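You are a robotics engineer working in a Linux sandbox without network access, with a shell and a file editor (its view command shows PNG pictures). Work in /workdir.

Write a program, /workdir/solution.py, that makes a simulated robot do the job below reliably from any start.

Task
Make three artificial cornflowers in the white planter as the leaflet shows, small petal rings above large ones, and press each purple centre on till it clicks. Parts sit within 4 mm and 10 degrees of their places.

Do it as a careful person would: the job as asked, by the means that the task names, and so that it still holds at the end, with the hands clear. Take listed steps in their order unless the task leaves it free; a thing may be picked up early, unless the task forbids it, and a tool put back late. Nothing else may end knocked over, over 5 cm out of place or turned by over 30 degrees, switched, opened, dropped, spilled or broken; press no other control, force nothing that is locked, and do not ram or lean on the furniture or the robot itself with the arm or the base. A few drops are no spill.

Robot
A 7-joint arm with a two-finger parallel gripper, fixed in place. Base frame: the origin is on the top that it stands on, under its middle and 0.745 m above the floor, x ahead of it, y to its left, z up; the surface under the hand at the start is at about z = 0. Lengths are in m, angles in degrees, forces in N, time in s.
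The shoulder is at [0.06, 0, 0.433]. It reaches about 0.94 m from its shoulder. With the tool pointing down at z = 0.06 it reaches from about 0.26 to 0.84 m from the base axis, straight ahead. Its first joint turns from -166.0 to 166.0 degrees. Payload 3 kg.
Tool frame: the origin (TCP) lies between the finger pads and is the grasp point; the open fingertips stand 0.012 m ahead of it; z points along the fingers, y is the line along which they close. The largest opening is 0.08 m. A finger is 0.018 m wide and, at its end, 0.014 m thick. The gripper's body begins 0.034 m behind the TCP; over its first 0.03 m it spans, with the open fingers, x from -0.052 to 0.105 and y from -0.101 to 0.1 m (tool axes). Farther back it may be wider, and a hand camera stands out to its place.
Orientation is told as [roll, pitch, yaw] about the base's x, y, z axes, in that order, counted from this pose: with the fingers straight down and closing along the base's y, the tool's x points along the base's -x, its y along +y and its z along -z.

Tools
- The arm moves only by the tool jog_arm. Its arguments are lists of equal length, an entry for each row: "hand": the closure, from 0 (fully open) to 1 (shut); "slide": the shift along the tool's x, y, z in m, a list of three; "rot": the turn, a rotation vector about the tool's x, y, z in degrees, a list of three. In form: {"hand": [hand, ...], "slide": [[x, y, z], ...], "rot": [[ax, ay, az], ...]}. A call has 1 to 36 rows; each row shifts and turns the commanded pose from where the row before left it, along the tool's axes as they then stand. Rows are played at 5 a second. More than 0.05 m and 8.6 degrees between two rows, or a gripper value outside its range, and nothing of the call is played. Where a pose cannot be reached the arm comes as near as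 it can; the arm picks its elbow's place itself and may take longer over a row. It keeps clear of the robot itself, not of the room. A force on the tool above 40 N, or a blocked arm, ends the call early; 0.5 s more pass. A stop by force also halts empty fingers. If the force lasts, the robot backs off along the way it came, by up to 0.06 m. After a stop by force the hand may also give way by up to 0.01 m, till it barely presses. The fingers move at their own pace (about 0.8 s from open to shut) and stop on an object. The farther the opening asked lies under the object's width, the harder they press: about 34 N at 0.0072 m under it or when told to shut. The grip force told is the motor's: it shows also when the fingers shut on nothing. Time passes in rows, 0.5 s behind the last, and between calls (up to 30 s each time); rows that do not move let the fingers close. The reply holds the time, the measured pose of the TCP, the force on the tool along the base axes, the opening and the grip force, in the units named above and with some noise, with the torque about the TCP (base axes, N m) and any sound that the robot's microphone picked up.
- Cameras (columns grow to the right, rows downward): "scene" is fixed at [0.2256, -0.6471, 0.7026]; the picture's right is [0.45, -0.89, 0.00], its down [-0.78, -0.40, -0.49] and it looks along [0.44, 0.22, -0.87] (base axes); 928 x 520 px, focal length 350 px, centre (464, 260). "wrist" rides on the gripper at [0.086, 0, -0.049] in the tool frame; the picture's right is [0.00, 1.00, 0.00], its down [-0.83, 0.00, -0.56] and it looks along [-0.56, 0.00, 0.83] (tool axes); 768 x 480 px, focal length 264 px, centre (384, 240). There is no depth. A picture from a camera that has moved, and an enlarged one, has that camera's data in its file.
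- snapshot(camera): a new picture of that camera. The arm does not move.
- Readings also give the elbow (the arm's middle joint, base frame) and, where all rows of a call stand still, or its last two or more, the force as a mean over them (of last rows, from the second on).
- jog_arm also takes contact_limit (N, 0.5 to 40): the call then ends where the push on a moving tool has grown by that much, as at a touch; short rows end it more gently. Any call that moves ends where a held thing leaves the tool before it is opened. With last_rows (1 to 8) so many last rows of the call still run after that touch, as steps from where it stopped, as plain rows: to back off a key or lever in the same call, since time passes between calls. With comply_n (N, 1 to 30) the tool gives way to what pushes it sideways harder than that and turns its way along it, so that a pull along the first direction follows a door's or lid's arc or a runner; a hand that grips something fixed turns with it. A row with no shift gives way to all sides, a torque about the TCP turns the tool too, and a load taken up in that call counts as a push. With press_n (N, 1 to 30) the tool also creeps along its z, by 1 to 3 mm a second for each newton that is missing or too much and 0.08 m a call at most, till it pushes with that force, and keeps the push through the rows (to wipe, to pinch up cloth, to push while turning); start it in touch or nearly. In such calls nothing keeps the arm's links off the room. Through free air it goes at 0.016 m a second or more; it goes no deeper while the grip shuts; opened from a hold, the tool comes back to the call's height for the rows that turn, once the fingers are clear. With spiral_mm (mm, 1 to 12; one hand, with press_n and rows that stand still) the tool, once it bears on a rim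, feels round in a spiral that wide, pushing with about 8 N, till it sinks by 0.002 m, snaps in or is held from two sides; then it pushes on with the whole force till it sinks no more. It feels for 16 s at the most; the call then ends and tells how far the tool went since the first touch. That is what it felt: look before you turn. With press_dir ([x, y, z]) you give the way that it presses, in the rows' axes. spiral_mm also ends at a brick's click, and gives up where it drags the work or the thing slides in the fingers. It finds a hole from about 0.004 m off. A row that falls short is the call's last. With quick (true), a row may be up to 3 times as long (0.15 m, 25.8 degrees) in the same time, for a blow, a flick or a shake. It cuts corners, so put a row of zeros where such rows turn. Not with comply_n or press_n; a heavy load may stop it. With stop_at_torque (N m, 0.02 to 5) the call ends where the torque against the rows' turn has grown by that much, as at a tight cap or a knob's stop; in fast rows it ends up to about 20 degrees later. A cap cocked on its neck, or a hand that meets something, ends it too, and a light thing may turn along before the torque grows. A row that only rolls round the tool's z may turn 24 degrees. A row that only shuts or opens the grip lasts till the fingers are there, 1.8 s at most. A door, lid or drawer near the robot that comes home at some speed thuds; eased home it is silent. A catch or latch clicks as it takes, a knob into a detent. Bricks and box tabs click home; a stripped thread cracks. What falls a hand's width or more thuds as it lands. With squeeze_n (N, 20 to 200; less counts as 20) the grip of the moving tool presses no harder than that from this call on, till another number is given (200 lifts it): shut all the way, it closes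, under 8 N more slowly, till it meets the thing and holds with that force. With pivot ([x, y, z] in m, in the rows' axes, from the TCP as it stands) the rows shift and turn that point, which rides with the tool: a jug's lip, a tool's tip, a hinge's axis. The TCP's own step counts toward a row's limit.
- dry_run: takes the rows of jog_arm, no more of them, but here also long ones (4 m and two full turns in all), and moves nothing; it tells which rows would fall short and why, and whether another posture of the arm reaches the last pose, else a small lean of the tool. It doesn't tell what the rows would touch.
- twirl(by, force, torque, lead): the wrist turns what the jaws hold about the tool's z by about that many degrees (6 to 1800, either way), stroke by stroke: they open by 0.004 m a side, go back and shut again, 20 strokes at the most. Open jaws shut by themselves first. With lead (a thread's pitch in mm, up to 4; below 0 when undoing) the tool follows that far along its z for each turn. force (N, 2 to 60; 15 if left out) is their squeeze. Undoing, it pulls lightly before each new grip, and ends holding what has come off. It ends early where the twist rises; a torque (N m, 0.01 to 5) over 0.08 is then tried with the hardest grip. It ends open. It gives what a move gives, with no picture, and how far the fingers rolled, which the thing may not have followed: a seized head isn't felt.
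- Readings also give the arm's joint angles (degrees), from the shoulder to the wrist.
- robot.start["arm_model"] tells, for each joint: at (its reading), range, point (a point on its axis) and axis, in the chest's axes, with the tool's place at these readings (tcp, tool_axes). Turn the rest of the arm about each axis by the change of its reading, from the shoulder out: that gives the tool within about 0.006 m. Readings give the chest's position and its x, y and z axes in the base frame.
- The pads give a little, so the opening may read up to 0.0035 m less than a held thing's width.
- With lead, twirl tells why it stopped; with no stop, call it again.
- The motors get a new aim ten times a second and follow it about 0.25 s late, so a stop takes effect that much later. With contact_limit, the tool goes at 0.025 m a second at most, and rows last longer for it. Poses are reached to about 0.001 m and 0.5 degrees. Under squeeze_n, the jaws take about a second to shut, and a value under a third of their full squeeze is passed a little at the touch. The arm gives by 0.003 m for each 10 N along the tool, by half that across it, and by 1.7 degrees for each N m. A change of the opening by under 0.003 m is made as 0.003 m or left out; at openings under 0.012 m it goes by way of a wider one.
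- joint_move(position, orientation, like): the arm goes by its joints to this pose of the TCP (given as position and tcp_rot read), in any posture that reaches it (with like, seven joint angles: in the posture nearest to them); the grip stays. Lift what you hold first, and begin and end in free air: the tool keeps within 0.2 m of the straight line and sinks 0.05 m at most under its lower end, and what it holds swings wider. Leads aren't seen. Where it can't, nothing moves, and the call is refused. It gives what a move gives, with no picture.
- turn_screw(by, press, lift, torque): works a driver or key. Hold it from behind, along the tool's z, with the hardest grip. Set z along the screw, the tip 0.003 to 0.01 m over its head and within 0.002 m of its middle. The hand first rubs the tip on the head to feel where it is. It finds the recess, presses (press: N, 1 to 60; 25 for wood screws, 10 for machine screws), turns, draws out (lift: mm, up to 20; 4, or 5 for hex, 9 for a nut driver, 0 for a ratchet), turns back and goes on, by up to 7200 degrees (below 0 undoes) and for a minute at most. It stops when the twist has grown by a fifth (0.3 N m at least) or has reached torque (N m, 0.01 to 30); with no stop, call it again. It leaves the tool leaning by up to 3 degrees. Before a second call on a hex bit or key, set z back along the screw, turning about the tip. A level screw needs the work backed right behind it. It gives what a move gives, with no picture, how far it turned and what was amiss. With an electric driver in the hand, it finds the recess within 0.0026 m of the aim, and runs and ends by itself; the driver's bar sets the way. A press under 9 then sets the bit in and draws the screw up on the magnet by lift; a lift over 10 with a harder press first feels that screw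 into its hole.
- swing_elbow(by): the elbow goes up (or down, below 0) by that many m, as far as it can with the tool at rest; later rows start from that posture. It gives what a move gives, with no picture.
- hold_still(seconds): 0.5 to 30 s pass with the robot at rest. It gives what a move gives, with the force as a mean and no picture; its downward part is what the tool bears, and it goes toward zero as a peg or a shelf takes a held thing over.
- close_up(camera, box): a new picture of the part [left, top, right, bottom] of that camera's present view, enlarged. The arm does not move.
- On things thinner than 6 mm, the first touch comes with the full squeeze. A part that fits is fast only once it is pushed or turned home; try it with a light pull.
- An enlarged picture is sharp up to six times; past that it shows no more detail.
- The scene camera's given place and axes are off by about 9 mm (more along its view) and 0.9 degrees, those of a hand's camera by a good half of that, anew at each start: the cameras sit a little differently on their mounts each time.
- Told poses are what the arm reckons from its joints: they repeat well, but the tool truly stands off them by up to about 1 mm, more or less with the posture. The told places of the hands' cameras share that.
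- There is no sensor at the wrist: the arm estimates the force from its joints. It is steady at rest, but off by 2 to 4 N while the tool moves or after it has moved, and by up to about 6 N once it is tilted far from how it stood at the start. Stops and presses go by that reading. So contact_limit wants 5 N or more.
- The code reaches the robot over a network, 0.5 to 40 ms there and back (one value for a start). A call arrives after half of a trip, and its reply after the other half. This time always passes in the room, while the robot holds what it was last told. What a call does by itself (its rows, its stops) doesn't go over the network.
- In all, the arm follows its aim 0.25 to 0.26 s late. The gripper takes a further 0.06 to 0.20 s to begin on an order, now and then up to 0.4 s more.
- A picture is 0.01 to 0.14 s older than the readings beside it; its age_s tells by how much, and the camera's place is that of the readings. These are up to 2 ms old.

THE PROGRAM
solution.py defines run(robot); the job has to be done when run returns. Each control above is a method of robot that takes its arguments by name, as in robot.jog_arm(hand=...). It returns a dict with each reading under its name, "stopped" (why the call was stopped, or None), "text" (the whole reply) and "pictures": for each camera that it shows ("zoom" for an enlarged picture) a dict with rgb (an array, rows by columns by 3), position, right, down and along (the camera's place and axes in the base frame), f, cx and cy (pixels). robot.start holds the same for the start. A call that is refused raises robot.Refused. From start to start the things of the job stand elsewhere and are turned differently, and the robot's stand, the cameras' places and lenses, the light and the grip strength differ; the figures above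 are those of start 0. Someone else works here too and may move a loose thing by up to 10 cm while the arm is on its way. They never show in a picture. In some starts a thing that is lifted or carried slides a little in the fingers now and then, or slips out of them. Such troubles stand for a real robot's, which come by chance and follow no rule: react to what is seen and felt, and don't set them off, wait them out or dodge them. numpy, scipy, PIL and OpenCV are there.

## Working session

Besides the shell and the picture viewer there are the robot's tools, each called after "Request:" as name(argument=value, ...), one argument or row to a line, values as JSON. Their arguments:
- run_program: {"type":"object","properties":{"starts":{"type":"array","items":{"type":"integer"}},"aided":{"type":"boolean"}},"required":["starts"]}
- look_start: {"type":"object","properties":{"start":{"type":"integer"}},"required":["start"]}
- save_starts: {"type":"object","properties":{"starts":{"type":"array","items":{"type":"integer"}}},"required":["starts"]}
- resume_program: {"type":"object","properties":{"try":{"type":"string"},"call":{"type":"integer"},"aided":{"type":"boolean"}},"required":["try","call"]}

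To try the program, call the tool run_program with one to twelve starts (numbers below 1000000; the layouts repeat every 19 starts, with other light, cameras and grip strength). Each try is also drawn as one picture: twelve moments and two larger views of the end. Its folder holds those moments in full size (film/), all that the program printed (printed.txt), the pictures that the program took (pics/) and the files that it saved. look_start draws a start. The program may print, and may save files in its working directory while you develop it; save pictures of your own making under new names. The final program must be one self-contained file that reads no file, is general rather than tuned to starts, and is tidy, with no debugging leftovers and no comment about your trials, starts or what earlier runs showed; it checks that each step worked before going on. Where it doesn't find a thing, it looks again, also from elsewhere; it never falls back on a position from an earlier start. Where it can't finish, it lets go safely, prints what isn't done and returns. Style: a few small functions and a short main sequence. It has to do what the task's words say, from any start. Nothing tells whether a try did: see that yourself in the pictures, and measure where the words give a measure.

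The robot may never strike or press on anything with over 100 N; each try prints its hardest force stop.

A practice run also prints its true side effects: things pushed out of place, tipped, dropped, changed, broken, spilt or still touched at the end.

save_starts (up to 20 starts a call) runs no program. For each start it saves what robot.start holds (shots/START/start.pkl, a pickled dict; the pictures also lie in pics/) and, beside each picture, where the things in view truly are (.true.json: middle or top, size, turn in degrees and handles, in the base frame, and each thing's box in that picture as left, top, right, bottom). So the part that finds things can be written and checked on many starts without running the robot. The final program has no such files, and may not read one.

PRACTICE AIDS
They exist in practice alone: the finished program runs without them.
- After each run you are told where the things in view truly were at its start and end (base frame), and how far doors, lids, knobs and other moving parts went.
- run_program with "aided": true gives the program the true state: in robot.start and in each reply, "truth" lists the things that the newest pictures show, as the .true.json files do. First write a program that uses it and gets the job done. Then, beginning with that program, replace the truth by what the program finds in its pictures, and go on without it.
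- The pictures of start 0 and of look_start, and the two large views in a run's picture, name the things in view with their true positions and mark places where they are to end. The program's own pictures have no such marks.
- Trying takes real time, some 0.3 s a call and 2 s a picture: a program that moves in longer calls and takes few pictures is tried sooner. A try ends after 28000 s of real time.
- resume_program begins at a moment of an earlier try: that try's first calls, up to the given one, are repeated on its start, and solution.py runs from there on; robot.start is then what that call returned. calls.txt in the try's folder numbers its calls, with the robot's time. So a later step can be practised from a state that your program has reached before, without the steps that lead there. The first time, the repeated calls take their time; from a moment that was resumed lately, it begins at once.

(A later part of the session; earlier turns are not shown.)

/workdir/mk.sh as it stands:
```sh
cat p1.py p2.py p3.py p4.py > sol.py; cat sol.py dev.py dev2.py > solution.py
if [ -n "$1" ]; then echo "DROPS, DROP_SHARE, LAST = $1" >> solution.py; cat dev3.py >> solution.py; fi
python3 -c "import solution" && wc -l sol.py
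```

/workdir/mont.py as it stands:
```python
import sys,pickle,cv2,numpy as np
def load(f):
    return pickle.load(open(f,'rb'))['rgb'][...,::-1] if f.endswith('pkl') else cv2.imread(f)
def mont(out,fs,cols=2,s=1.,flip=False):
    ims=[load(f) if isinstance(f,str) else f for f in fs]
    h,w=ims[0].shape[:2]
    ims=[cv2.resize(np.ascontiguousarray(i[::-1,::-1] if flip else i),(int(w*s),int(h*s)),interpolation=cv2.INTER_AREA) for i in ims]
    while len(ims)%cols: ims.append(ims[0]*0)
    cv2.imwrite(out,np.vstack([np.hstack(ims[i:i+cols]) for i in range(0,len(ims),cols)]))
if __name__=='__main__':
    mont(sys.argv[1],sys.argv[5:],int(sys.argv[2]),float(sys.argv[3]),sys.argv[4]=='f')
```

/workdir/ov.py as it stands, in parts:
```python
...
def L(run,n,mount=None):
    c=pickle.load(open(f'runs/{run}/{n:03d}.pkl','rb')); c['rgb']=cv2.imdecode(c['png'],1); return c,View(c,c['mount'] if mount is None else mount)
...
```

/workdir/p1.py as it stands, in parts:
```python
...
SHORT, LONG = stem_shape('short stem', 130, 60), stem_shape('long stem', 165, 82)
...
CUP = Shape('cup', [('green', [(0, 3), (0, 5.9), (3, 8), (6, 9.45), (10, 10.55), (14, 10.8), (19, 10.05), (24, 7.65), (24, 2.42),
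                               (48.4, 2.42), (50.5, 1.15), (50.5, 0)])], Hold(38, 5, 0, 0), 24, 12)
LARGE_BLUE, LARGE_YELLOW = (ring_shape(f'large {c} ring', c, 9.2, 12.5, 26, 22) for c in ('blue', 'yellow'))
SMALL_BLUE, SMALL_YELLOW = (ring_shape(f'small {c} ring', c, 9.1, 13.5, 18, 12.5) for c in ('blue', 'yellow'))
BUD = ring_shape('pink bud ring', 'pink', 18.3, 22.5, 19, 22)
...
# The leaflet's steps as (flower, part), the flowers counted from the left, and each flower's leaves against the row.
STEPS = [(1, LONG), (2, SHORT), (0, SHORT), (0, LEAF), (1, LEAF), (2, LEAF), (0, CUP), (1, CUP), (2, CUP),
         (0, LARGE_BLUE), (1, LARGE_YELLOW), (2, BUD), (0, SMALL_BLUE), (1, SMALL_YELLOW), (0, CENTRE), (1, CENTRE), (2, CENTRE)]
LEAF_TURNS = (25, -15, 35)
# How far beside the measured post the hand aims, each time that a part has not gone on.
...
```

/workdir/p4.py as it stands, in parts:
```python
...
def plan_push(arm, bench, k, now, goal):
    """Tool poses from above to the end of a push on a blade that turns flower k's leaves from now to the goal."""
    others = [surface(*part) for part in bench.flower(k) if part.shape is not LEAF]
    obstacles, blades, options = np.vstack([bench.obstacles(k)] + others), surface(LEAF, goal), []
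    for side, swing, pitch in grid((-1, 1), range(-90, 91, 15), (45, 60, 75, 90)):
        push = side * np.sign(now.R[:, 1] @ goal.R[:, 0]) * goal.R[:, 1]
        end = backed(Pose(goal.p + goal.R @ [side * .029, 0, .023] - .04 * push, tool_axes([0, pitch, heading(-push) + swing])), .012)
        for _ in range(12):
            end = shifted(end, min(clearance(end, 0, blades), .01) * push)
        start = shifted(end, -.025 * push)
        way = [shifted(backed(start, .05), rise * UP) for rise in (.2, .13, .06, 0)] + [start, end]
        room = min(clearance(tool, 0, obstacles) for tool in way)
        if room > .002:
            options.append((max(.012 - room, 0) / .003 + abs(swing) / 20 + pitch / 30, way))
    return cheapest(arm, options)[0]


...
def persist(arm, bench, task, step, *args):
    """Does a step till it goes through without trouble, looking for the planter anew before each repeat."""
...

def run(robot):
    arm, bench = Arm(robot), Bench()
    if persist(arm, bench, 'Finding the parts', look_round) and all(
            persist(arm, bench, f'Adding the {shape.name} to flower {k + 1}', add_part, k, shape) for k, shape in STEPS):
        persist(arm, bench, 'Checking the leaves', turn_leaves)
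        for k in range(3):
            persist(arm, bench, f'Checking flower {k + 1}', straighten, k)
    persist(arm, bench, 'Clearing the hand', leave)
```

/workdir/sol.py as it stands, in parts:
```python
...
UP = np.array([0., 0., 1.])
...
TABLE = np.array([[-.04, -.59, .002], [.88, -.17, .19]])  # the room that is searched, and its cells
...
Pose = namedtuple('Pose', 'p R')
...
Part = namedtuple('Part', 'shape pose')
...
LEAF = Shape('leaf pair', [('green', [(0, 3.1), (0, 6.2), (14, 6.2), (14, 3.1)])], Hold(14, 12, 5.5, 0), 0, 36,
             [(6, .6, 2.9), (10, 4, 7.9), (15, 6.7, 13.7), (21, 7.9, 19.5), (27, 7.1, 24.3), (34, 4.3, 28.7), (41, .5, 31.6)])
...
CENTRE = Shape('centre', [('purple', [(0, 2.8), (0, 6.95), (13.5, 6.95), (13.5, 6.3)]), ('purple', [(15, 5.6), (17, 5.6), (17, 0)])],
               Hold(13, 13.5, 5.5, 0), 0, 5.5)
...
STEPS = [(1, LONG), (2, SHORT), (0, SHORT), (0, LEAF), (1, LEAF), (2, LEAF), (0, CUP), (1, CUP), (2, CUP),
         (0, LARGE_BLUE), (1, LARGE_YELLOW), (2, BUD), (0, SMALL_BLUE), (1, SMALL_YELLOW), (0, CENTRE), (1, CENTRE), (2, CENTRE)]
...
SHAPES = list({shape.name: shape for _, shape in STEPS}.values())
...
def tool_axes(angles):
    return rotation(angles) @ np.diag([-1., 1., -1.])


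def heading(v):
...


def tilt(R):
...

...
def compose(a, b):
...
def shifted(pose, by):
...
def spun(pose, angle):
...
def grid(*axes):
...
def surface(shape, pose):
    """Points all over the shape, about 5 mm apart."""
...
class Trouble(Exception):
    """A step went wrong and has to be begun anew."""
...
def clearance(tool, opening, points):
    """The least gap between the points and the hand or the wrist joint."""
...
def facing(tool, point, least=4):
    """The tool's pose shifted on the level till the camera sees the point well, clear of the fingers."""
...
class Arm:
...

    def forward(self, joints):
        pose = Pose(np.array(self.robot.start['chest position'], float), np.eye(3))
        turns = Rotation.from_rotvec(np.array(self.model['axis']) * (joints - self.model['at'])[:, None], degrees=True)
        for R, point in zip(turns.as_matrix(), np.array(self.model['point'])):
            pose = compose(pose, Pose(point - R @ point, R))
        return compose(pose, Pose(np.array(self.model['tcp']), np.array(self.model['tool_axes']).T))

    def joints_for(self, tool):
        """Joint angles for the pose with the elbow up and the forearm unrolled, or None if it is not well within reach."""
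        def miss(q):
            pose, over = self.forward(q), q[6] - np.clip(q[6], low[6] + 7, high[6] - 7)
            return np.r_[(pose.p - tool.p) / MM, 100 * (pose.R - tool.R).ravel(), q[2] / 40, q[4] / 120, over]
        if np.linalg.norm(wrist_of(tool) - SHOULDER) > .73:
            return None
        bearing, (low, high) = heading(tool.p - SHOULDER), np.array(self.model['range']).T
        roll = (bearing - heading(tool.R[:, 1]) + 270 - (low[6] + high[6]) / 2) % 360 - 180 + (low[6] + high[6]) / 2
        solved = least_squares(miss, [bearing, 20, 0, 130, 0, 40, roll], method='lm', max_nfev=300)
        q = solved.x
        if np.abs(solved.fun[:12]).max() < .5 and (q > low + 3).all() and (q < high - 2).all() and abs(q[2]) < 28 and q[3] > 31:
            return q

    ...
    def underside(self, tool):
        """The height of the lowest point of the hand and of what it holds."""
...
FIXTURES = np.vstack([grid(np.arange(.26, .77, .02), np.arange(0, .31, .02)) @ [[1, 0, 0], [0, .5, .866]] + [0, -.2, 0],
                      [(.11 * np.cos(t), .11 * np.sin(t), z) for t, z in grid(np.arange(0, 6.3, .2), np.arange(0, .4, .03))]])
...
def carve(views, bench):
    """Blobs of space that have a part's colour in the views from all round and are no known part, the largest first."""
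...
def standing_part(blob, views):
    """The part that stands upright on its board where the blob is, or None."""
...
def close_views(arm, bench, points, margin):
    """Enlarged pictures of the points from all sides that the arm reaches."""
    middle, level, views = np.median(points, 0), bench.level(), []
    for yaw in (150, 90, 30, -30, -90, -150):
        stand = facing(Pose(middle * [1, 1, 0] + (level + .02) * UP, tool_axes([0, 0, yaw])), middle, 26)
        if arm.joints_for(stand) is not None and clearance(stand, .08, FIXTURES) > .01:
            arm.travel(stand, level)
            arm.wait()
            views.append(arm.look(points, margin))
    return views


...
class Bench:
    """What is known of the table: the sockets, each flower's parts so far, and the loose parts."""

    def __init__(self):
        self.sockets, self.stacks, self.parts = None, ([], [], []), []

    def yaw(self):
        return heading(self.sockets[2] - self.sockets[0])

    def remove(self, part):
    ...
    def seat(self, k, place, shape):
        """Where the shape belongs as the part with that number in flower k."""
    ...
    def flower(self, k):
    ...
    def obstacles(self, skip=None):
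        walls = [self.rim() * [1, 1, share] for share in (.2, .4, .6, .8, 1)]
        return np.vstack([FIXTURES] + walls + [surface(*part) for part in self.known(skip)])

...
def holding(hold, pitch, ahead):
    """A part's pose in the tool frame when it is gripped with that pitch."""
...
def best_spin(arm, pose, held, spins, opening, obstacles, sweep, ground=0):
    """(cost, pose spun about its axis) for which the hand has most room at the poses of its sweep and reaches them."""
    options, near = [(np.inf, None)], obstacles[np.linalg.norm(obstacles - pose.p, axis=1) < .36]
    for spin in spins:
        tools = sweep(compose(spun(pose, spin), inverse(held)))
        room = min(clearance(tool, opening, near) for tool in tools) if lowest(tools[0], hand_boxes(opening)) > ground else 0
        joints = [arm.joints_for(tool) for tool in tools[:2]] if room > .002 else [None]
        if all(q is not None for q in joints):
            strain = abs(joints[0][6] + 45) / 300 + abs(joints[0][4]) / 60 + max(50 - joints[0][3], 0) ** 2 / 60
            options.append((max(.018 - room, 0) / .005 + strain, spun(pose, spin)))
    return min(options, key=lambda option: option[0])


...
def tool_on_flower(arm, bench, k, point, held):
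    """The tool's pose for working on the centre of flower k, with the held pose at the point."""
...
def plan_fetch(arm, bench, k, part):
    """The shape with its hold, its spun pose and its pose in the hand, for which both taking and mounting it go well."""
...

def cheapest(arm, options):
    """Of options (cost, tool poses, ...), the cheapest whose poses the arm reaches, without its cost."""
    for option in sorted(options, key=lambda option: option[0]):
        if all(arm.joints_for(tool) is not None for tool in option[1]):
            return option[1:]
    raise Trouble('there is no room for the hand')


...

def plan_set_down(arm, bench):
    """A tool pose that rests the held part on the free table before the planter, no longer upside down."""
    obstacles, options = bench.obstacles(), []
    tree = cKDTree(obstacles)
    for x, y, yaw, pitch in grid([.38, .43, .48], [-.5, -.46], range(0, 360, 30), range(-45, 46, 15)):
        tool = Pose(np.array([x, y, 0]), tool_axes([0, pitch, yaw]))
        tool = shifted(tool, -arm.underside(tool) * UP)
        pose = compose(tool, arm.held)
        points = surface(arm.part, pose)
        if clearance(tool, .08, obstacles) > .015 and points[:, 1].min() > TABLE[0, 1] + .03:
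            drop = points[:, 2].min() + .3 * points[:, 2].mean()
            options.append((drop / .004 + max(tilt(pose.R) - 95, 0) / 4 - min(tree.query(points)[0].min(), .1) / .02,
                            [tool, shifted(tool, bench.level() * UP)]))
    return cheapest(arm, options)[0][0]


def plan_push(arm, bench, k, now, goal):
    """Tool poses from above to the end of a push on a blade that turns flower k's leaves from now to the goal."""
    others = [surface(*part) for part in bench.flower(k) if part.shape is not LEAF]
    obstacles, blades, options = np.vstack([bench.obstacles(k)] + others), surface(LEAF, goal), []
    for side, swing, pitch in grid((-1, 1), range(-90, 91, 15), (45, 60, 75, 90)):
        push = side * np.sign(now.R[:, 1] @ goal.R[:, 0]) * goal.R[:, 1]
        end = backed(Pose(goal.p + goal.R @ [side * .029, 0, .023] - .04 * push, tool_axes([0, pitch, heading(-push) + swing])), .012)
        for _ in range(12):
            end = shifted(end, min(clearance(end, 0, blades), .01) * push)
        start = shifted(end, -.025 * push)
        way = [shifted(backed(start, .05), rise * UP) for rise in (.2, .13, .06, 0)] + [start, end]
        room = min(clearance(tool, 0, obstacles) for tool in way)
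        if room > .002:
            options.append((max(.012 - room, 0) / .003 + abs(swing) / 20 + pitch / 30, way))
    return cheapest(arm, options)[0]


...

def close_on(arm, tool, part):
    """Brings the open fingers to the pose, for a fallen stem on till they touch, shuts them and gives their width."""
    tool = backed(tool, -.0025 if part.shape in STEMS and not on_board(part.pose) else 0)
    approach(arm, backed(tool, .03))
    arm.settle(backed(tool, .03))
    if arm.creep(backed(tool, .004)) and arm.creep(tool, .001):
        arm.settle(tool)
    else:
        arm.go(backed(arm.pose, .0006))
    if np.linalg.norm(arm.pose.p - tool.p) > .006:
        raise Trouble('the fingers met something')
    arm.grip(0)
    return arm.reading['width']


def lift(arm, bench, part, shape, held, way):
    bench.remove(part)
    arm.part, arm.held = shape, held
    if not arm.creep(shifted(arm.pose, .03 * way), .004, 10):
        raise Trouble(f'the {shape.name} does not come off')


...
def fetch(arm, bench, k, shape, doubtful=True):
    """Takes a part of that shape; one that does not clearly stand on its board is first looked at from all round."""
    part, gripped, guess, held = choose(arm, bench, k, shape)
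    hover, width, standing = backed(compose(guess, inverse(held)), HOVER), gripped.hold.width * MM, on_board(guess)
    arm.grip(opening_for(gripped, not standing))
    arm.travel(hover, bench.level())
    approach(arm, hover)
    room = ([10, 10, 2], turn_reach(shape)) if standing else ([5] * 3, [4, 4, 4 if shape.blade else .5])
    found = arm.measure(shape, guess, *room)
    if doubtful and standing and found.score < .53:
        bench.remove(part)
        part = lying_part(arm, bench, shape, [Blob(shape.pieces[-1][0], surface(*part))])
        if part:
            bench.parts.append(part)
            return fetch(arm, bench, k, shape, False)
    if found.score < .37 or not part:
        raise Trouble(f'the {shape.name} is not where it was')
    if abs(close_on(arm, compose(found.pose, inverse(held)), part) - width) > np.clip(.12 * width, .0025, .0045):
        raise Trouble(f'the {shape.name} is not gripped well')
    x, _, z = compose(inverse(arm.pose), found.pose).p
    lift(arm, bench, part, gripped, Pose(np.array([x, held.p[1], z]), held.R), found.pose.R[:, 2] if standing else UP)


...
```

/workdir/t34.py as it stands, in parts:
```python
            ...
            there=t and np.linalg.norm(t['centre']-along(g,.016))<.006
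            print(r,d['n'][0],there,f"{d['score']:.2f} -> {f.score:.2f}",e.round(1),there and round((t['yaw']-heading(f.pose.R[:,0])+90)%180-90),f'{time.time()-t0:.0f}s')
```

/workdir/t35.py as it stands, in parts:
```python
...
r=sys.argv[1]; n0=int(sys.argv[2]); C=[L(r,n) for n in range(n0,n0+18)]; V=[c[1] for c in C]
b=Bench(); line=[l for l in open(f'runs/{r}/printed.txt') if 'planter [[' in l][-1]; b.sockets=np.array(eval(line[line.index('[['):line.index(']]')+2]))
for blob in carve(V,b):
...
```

View /workdir/v/a.png

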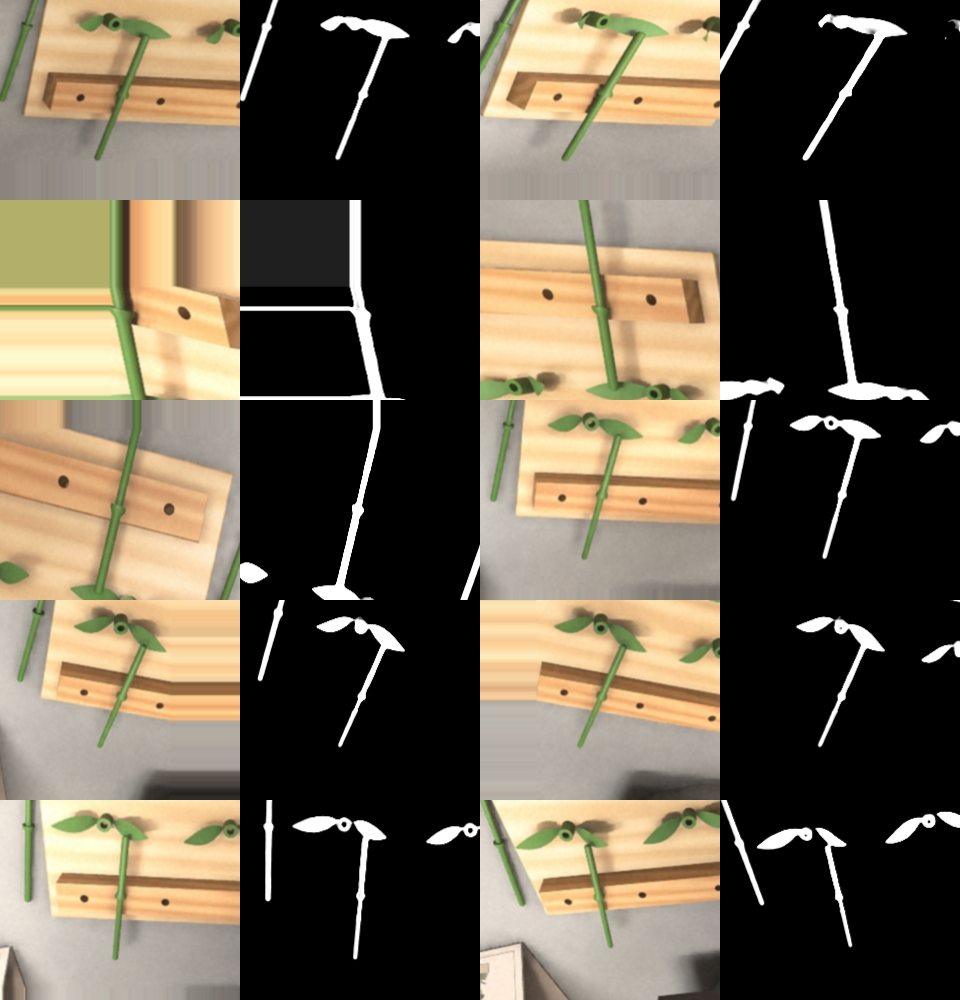

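```bash
cd /workdir; sed -i 's/^print(.left.)/b.parts.append(Part(LEAF,upright([.189,-.314,.008],-8))); print("left")/' t35.py; python3 t35.py 022_start50 156 "0.178,-0.245,0.035" | sed -n '/left/,$p'; sed -n 44,56p runs/022_start50/printed.txt | cut -c1-250
```

```text
left
yellow 556 [ 0.872 -0.221  0.092] [0.036 0.039 0.069]
green 426 [ 0.26  -0.308  0.005] [0.033 0.159 0.015]
green 376 [ 0.179 -0.248  0.035] [0.021 0.123 0.015]
yellow 131 [ 0.845 -0.257  0.128] [0.066 0.018 0.075]
  DEV drop at t=570.3 p=[0.1401, -0.2843, 0.1589] r=[-0.1, -35.2, 98.7] j=[-80, 13, 3, 150, 3, 52, -177] w=0.0054 
Adding the short stem to flower 1: dev drop.
  planter [[0.34, -0.3786, 0.0541], [0.4252, -0.3439, 0.0541], [0.5104, -0.3093, 0.0541]] [ 0.0019  0.0028 -0.0058  0.0007 -0.0012  0.0011]
  fit stem tip [126, 127] at [ 0.3423 -0.3753  0.1524] d=[2.3 3.3 2.8] tilt=0.5 s=0.23 c=0.01
  lying 14s long stem 429 [146, 147, 148, 149, 150, 151] mid=[ 0.2617 -0.3075  0.0047] tilt=89 s=0.80 true [([0.262, -0.309, 0.005], 88)]
  survey 34s 15 missing ['short stem'] [('long stem', [0.276, -0.226, 0.003])]
Adding the short stem to flower 1: no short stem is to be seen.
  planter [[0.34, -0.3786, 0.0541], [0.4252, -0.3439, 0.0541], [0.5104, -0.3093, 0.0541]] [ 0.0019  0.0028 -0.0058  0.0007 -0.0012  0.0011]
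  fit stem tip [154, 155] at [ 0.3414 -0.384   0.1497] d=[ 1.4 -5.5  0.1] tilt=0.5 s=0.21 c=0.05
  lying 13s long stem 426 [174, 175, 176, 177, 178, 179] mid=[ 0.2621 -0.3076  0.0047] tilt=89 s=0.82 true [([0.262, -0.309, 0.005], 88)]
  survey 35s 15 missing ['short stem'] [('long stem', [0.277, -0.226, 0.003])]
Adding the short stem to flower 1: no short stem is to be seen.
  planter [[0.34, -0.3786, 0.0541], [0.4252, -0.3439, 0.0541], [0.5104, -0.3093, 0.0541]] [ 0.0019  0.0028 -0.0058  0.0007 -0.0012  0.0011]
```

```bash
cd /workdir; python3 - <<'E'
s=open('p2.py').read()
a=s.index('    def forward(self'); b=s.index('    def joints_for')
s=s[:a]+'''    def moved(self, joints):
        """How the first joints, at these angles, move the link behind them from where the model has it."""
        pose, count = Pose(np.array(self.robot.start['chest position'], float), np.eye(3)), len(joints)
        turns = np.array(self.model['axis'][:count]) * (joints - self.model['at'][:count])[:, None]
        for R, point in zip(Rotation.from_rotvec(turns, degrees=True).as_matrix(), np.array(self.model['point'])):
            pose = compose(pose, Pose(point - R @ point, R))
        return pose

    def forward(self, joints):
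        return compose(self.moved(joints), Pose(np.array(self.model['tcp']), np.array(self.model['tool_axes']).T))

    def clear_of(self, tool, obstacles):
        """Joint angles for the pose if the forearm's end, which bulges along the wrist's axis, has room there; else None."""
        joints = self.joints_for(tool)
        if joints is not None:
            link = self.moved(joints[:5])
            balls = link.p + (self.model['point'][5] + np.outer([0, .04, .08], self.model['axis'][5])) @ link.R.T
            if min(balls[:, 2].min(), np.linalg.norm(obstacles[:, None] - balls, axis=2).min()) > .06:
                return joints

'''+s[b:]
open('p2.py','w').write(s)

s=open('p3.py').read()
s=s.replace('''        stand = facing(Pose(middle * [1, 1, 0] + (level + .02) * UP, tool_axes([0, 0, yaw])), middle, 26)
        if arm.joints_for(stand) is not None and clearance(stand, .08, FIXTURES) > .01:
            arm.travel(stand, level)
            arm.wait()
            views.append(arm.look(points, margin))
''','''        for pitch, angle in ((0, 26), (0, 40), (-12, 40), (0, 4)):
            stand = facing(Pose(middle * [1, 1, 0] + (level + .02) * UP, tool_axes([0, pitch, yaw])), middle, angle)
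            if clearance(stand, .08, FIXTURES) > .01 and arm.clear_of(stand, FIXTURES) is not None:
                arm.travel(stand, level)
                arm.wait()
                views.append(arm.look(points, margin))
                break
''')
open('p3.py','w').write(s)

s=open('p4.py').read()
s=s.replace('''the sockets, each flower's parts so far, and the loose parts."""''','''the sockets, each flower's parts so far, the loose parts, and what the fingers met."""''')
s=s.replace("self.sockets, self.stacks, self.parts = None, ([], [], []), []","self.sockets, self.stacks, self.parts, self.bumps = None, ([], [], []), [], []")
s=s.replace("np.vstack([FIXTURES] + walls + [","np.vstack([FIXTURES] + walls + self.bumps + [")
s=s.replace("joints = [arm.joints_for(tool) for tool in tools[:2]] if room","joints = [arm.clear_of(tool, obstacles) for tool in tools[:2]] if room")
s=s.replace("def cheapest(arm, options):","def cheapest(arm, options, obstacles):").replace("if all(arm.joints_for(tool) is not None for tool in option[1]):","if all(arm.clear_of(tool, obstacles) is not None for tool in option[1]):")
s=s.replace("cheapest(arm, options)","cheapest(arm, options, obstacles)")
a=s.index('def plan_set_down'); b=s.index('def plan_push')
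s=s[:a]+'''def plan_set_down(arm, bench):
    """A tool pose that rests the held part on the free table before the planter, its top up or away from the planter."""
    obstacles, options = bench.obstacles(), []
    tree = cKDTree(obstacles)
    for x, y, yaw, pitch in grid([.38, .43, .48], [-.54, -.5, -.46, -.42], range(0, 360, 30), range(-45, 46, 15)):
        tool = Pose(np.array([x, y, 0]), tool_axes([0, pitch, yaw]))
        tool = shifted(tool, -arm.underside(tool) * UP)
        pose = compose(tool, arm.held)
        points = surface(arm.part, pose)
        room, drop = tree.query(points)[0].min(), points[:, 2].min() + .3 * points[:, 2].mean()
        if room > .008 and points[:, 1].min() > TABLE[0, 1] + .025 and clearance(tool, .08, obstacles) > .015:
            cost = drop / .004 + max(tilt(pose.R) - 95, 0) / 4 + 5 * pose.R[1, 2] - min(room, .1) / .02
            options.append((cost, [tool, shifted(tool, bench.level() * UP)]))
    return cheapest(arm, options, obstacles)[0][0]


'''+s[b:]
s=s.replace("def close_on(arm, tool, part):","def close_on(arm, bench, tool, part):").replace("close_on(arm, tool,","close_on(arm, bench, tool,").replace("close_on(arm, compose(","close_on(arm, bench, compose(")
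s=s.replace('''> .006:
        raise Trouble('the fingers met something')''','''> .006:
        side = arm.reading['width'] / 2 + .01
        tips = arm.pose.p + grid([-.015, 0, .015], [-side, side], [.009]) @ arm.pose.R.T
        bench.bumps += [tips] if tilt(part.pose.R) > 8 else []
        raise Trouble('the fingers met something')''')
s=s.replace("    bench.remove(part)\n    arm.part, arm.held = shape, held","    bench.remove(part)\n    arm.part, arm.held, bench.bumps = shape, held, []")
open('p4.py','w').write(s)
E
bash mk.sh; cat > t36.py <<'E'
from ov import *
class R: start=pickle.load(open('shots/0/start.pkl','rb'))
class A(Arm):
    def travel(s,*a): pass
    def wait(s): pass
    def look(s,*a): return 1
arm=A(R)
class B:
    def level(s): return .22
for y in (-.19,-.25,-.32,-.42,-.55):
    print(y,[len(close_views(arm,B(),np.array([[x,y,.01]]),0)) for x in (0,.08,.16,.25,.35,.5,.65,.75,.85)])
print(arm.clear_of(Pose(np.array([.385,-.494,.0157]),tool_axes([0,0,119])),np.array([[.425,-.354,.185]])))
E
python3 t36.py; sed -i 's/(-12, 40)/(12, 40)/' sol.py; python3 t36.py; bash mk.sh
```

```text
1240 sol.py
-0.19 [3, 3, 3, 3, 6, 5, 5, 5, 3]
-0.25 [3, 3, 3, 6, 6, 5, 5, 5, 3]
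-0.32 [6, 6, 6, 6, 6, 6, 6, 5, 3]
-0.42 [6, 6, 6, 6, 6, 6, 6, 3, 3]
-0.55 [6, 6, 6, 6, 6, 6, 3, 2, 1]
None
-0.19 [2, 1, 2, 2, 6, 6, 5, 5, 3]
-0.25 [2, 2, 3, 6, 6, 6, 6, 5, 3]
-0.32 [6, 6, 5, 6, 6, 6, 6, 5, 2]
-0.42 [6, 6, 5, 6, 6, 6, 6, 3, 1]
-0.55 [6, 6, 5, 6, 6, 6, 3, 2, 0]
None
1240 sol.py
```

```bash
cd /workdir; cat > t37.py <<'E'
from ov import *
import sys,time,os
class R0: start=pickle.load(open('shots/0/start.pkl','rb'))
arm=Arm(R0); S={s.name:s for s in SHAPES}
RUNS=[f'015_start{s}' for s in (23,25,26,27,30,31,32,33,34,35)]+[f'016_start{s}' for s in (36,37,38,39,40,41,43)]+['021_start47','021_start48']
for r in RUNS[int(sys.argv[1])::2]:
    f=f'v/bench_{r}.pk'; b=Bench()
    if not os.path.exists(f):
        line=[l for l in open(f'runs/{r}/printed.txt') if 'planter [[' in l][0]; b.sockets=np.array(eval(line[line.index('[['):line.index(']]')+2])); V=[L(r,n)[1] for n in range(9,27)]
        for blob in carve(V,b):
            if all(np.linalg.norm(surface(*part) - np.median(blob.points, 0), axis=1).min() > .016 for part in b.parts): b.parts+=filter(None,[standing_part(blob,V)])
        pickle.dump((b.sockets,[(p.shape.name,tuple(p.pose)) for p in b.parts]),open(f,'wb'))
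    b.sockets,P=pickle.load(open(f,'rb')); b.parts=[Part(S[n],Pose(*p)) for n,p in P]; out=[]; t0=time.time()
    for k,sh in STEPS:
        parts=sorted([p for p in b.parts if p.shape is sh],key=lambda p: np.linalg.norm(p.pose.p - b.sockets[1]))
        if not parts: out.append('?'); b.stacks[k].append(sh); continue
        g,pose,held=plan_fetch(arm,b,k,parts[0])
        out.append('X' if g is None else str(round(180-tilt(held.R))))
        b.remove(parts[0]); b.stacks[k].append(sh)
    for k in range(3):
        try: tool_on_flower(arm,b,k,b.flower(k)[-1].pose.p,holding(CENTRE.hold,0,.0055)); [plan_push(arm,b,k,spun(b.seat(k,1,LEAF),e),b.seat(k,1,LEAF)) for e in (-15,15)]
        except Trouble: out.append(f'push{k}')
    print(r,*out,f'{time.time()-t0:.0f}s',flush=True)
E
(python3 t37.py 0 > a.txt 2>&1 &); timeout 570 python3 t37.py 1; sleep 5; cat a.txt
```

```text
015_start25 35 35 35 0 0 0 0 0 0 0 0 0 8 8 0 0 28 push2 15s
015_start27 35 35 35 0 0 0 0 0 0 8 8 0 8 0 0 0 16 14s
015_start31 35 35 35 0 0 0 0 0 0 0 0 0 8 8 0 8 28 push1 push2 16s
015_start33 35 35 35 0 0 0 0 0 0 8 0 0 0 8 0 8 32 18s
015_start35 35 35 35 0 0 0 0 0 0 0 0 0 0 8 0 0 24 push1 14s
016_start37 35 35 35 0 0 0 0 0 0 0 0 0 8 8 0 0 28 push2 14s
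016_start39 35 35 35 0 0 0 0 0 0 0 0 0 0 8 0 0 28 14s
016_start41 35 35 35 0 0 0 0 0 0 0 0 0 8 8 0 8 28 14s
021_start47 35 35 35 0 0 0 0 0 0 0 0 0 8 8 0 8 28 15s
015_start23 35 35 35 0 0 0 0 0 0 0 0 0 8 8 0 8 32 push2 15s
015_start26 35 35 35 0 0 0 0 0 0 0 0 0 8 16 0 8 28 16s
015_start30 35 35 35 0 0 0 0 0 0 0 0 0 8 8 0 8 28 17s
015_start32 35 35 35 0 0 0 0 0 0 0 0 0 8 8 0 0 28 17s
015_start34 35 35 35 0 0 0 0 0 0 0 0 0 0 8 8 8 28 16s
016_start36 35 35 35 0 0 0 0 0 0 0 0 0 0 16 8 8 32 17s
016_start38 35 35 35 0 0 0 0 0 0 0 0 0 0 8 0 0 28 15s
016_start40 35 35 35 0 0 0 0 0 0 0 0 0 0 8 0 8 28 14s
016_start43 35 35 35 0 0 0 0 0 0 0 0 0 8 8 0 0 24 14s
```

```bash
cd /workdir; cat > t38.py <<'E'
from ov import *
import sys,time,os,sol
class R0: start=pickle.load(open('shots/0/start.pkl','rb'))
arm=Arm(R0)
if len(sys.argv)>1: arm.clear_of=lambda t,o: arm.joints_for(t)
for r in ('015_start25','015_start31','015_start35','016_start37','015_start23'):
    b=Bench(); b.sockets,P=pickle.load(open(f'v/bench_{r}.pk','rb')); out=[]
    for k,sh in STEPS: b.stacks[k].append(sh)
    for k in range(3):
        for e in (-15,15):
            try: w=plan_push(arm,b,k,spun(b.seat(k,1,LEAF),e),b.seat(k,1,LEAF)); out.append(f'{k}{e:+}:{heading(w[-1].R[:,2]):.0f}/{180-tilt(w[-1].R):.0f}')
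            except Trouble: out.append(f'{k}{e:+}:X')
    print(r,round(b.yaw()),b.sockets[1,:2].round(2),*out)
E
python3 t38.py; python3 t38.py old
```

```text
015_start25 19 [ 0.42 -0.31] 0-15:14/60 0+15:104/75 1-15:94/75 1+15:94/75 2-15:X 2+15:99/60
015_start31 22 [ 0.43 -0.34] 0-15:17/60 0+15:107/60 1-15:X 1+15:X 2-15:X 2+15:87/60
015_start35 14 [ 0.42 -0.35] 0-15:9/60 0+15:99/60 1-15:X 1+15:89/75 2-15:-161/60 2+15:79/60
016_start37 5 [ 0.41 -0.3 ] 0-15:105/75 0+15:105/75 1-15:80/90 1+15:80/75 2-15:X 2+15:100/60
015_start23 7 [ 0.42 -0.3 ] 0-15:107/75 0+15:107/75 1-15:82/90 1+15:82/75 2-15:X 2+15:102/60
015_start25 19 [ 0.42 -0.31] 0-15:14/60 0+15:104/75 1-15:94/75 1+15:94/75 2-15:X 2+15:99/60
015_start31 22 [ 0.43 -0.34] 0-15:17/60 0+15:107/60 1-15:X 1+15:X 2-15:-153/60 2+15:87/60
015_start35 14 [ 0.42 -0.35] 0-15:9/60 0+15:99/60 1-15:X 1+15:89/75 2-15:-161/60 2+15:79/60
016_start37 5 [ 0.41 -0.3 ] 0-15:105/75 0+15:105/75 1-15:80/90 1+15:80/75 2-15:-155/60 2+15:100/60
015_start23 7 [ 0.42 -0.3 ] 0-15:107/75 0+15:107/75 1-15:82/90 1+15:82/75 2-15:X 2+15:102/60
```

```bash
cd /workdir; python3 - <<'E'
s=open('p4.py').read()
s=s.replace("grid((-1, 1), range(-90, 91, 15), (45, 60, 75, 90)):","grid((-1, 1), range(-110, 111, 10), range(40, 91, 10)):")
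a=s.index('def run(robot)')
s=s[:a]+'''def assemble(arm, bench, steps):
    """Does steps of the leaflet and then checks the leaves; tells whether all parts went on."""
    if all(persist(arm, bench, f'Adding the {shape.name} to flower {k + 1}', add_part, k, shape) for k, shape in steps):
        persist(arm, bench, 'Checking the leaves', turn_leaves)
        return True


def run(robot):
    arm, bench = Arm(robot), Bench()
    if persist(arm, bench, 'Finding the parts', look_round) and assemble(arm, bench, STALKS) and assemble(arm, bench, HEADS):
        for k in range(3):
            persist(arm, bench, f'Checking flower {k + 1}', straighten, k)
    persist(arm, bench, 'Clearing the hand', leave)
'''
open('p4.py','w').write(s)
s=open('p1.py').read()
a=s.index('STEPS = ['); b=s.index('LEAF_TURNS =')
s=s[:a]+'''STALKS = [(1, LONG), (2, SHORT), (0, SHORT), (0, LEAF), (1, LEAF), (2, LEAF)]
HEADS = [(0, CUP), (1, CUP), (2, CUP), (0, LARGE_BLUE), (1, LARGE_YELLOW), (2, BUD), (0, SMALL_BLUE), (1, SMALL_YELLOW),
         (0, CENTRE), (1, CENTRE), (2, CENTRE)]
STEPS = STALKS + HEADS
'''+s[b:]
open('p1.py','w').write(s)
E
bash mk.sh; time python3 t38.py
```

```text
1247 sol.py
015_start25 19 [ 0.42 -0.31] 0-15:14/60 0+15:114/70 1-15:104/70 1+15:94/80 2-15:-166/50 2+15:104/60
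015_start31 22 [ 0.43 -0.34] 0-15:7/60 0+15:97/60 1-15:X 1+15:X 2-15:-163/60 2+15:87/60
015_start35 14 [ 0.42 -0.35] 0-15:9/60 0+15:99/70 1-15:79/80 1+15:89/80 2-15:-161/60 2+15:89/60
016_start37 5 [ 0.41 -0.3 ] 0-15:100/80 0+15:120/80 1-15:80/80 1+15:90/90 2-15:-160/60 2+15:100/60
015_start23 7 [ 0.42 -0.3 ] 0-15:102/80 0+15:122/80 1-15:82/80 1+15:92/90 2-15:-178/50 2+15:102/60
real	1m29.008s
user	1m8.309s
sys	0m20.895s
```

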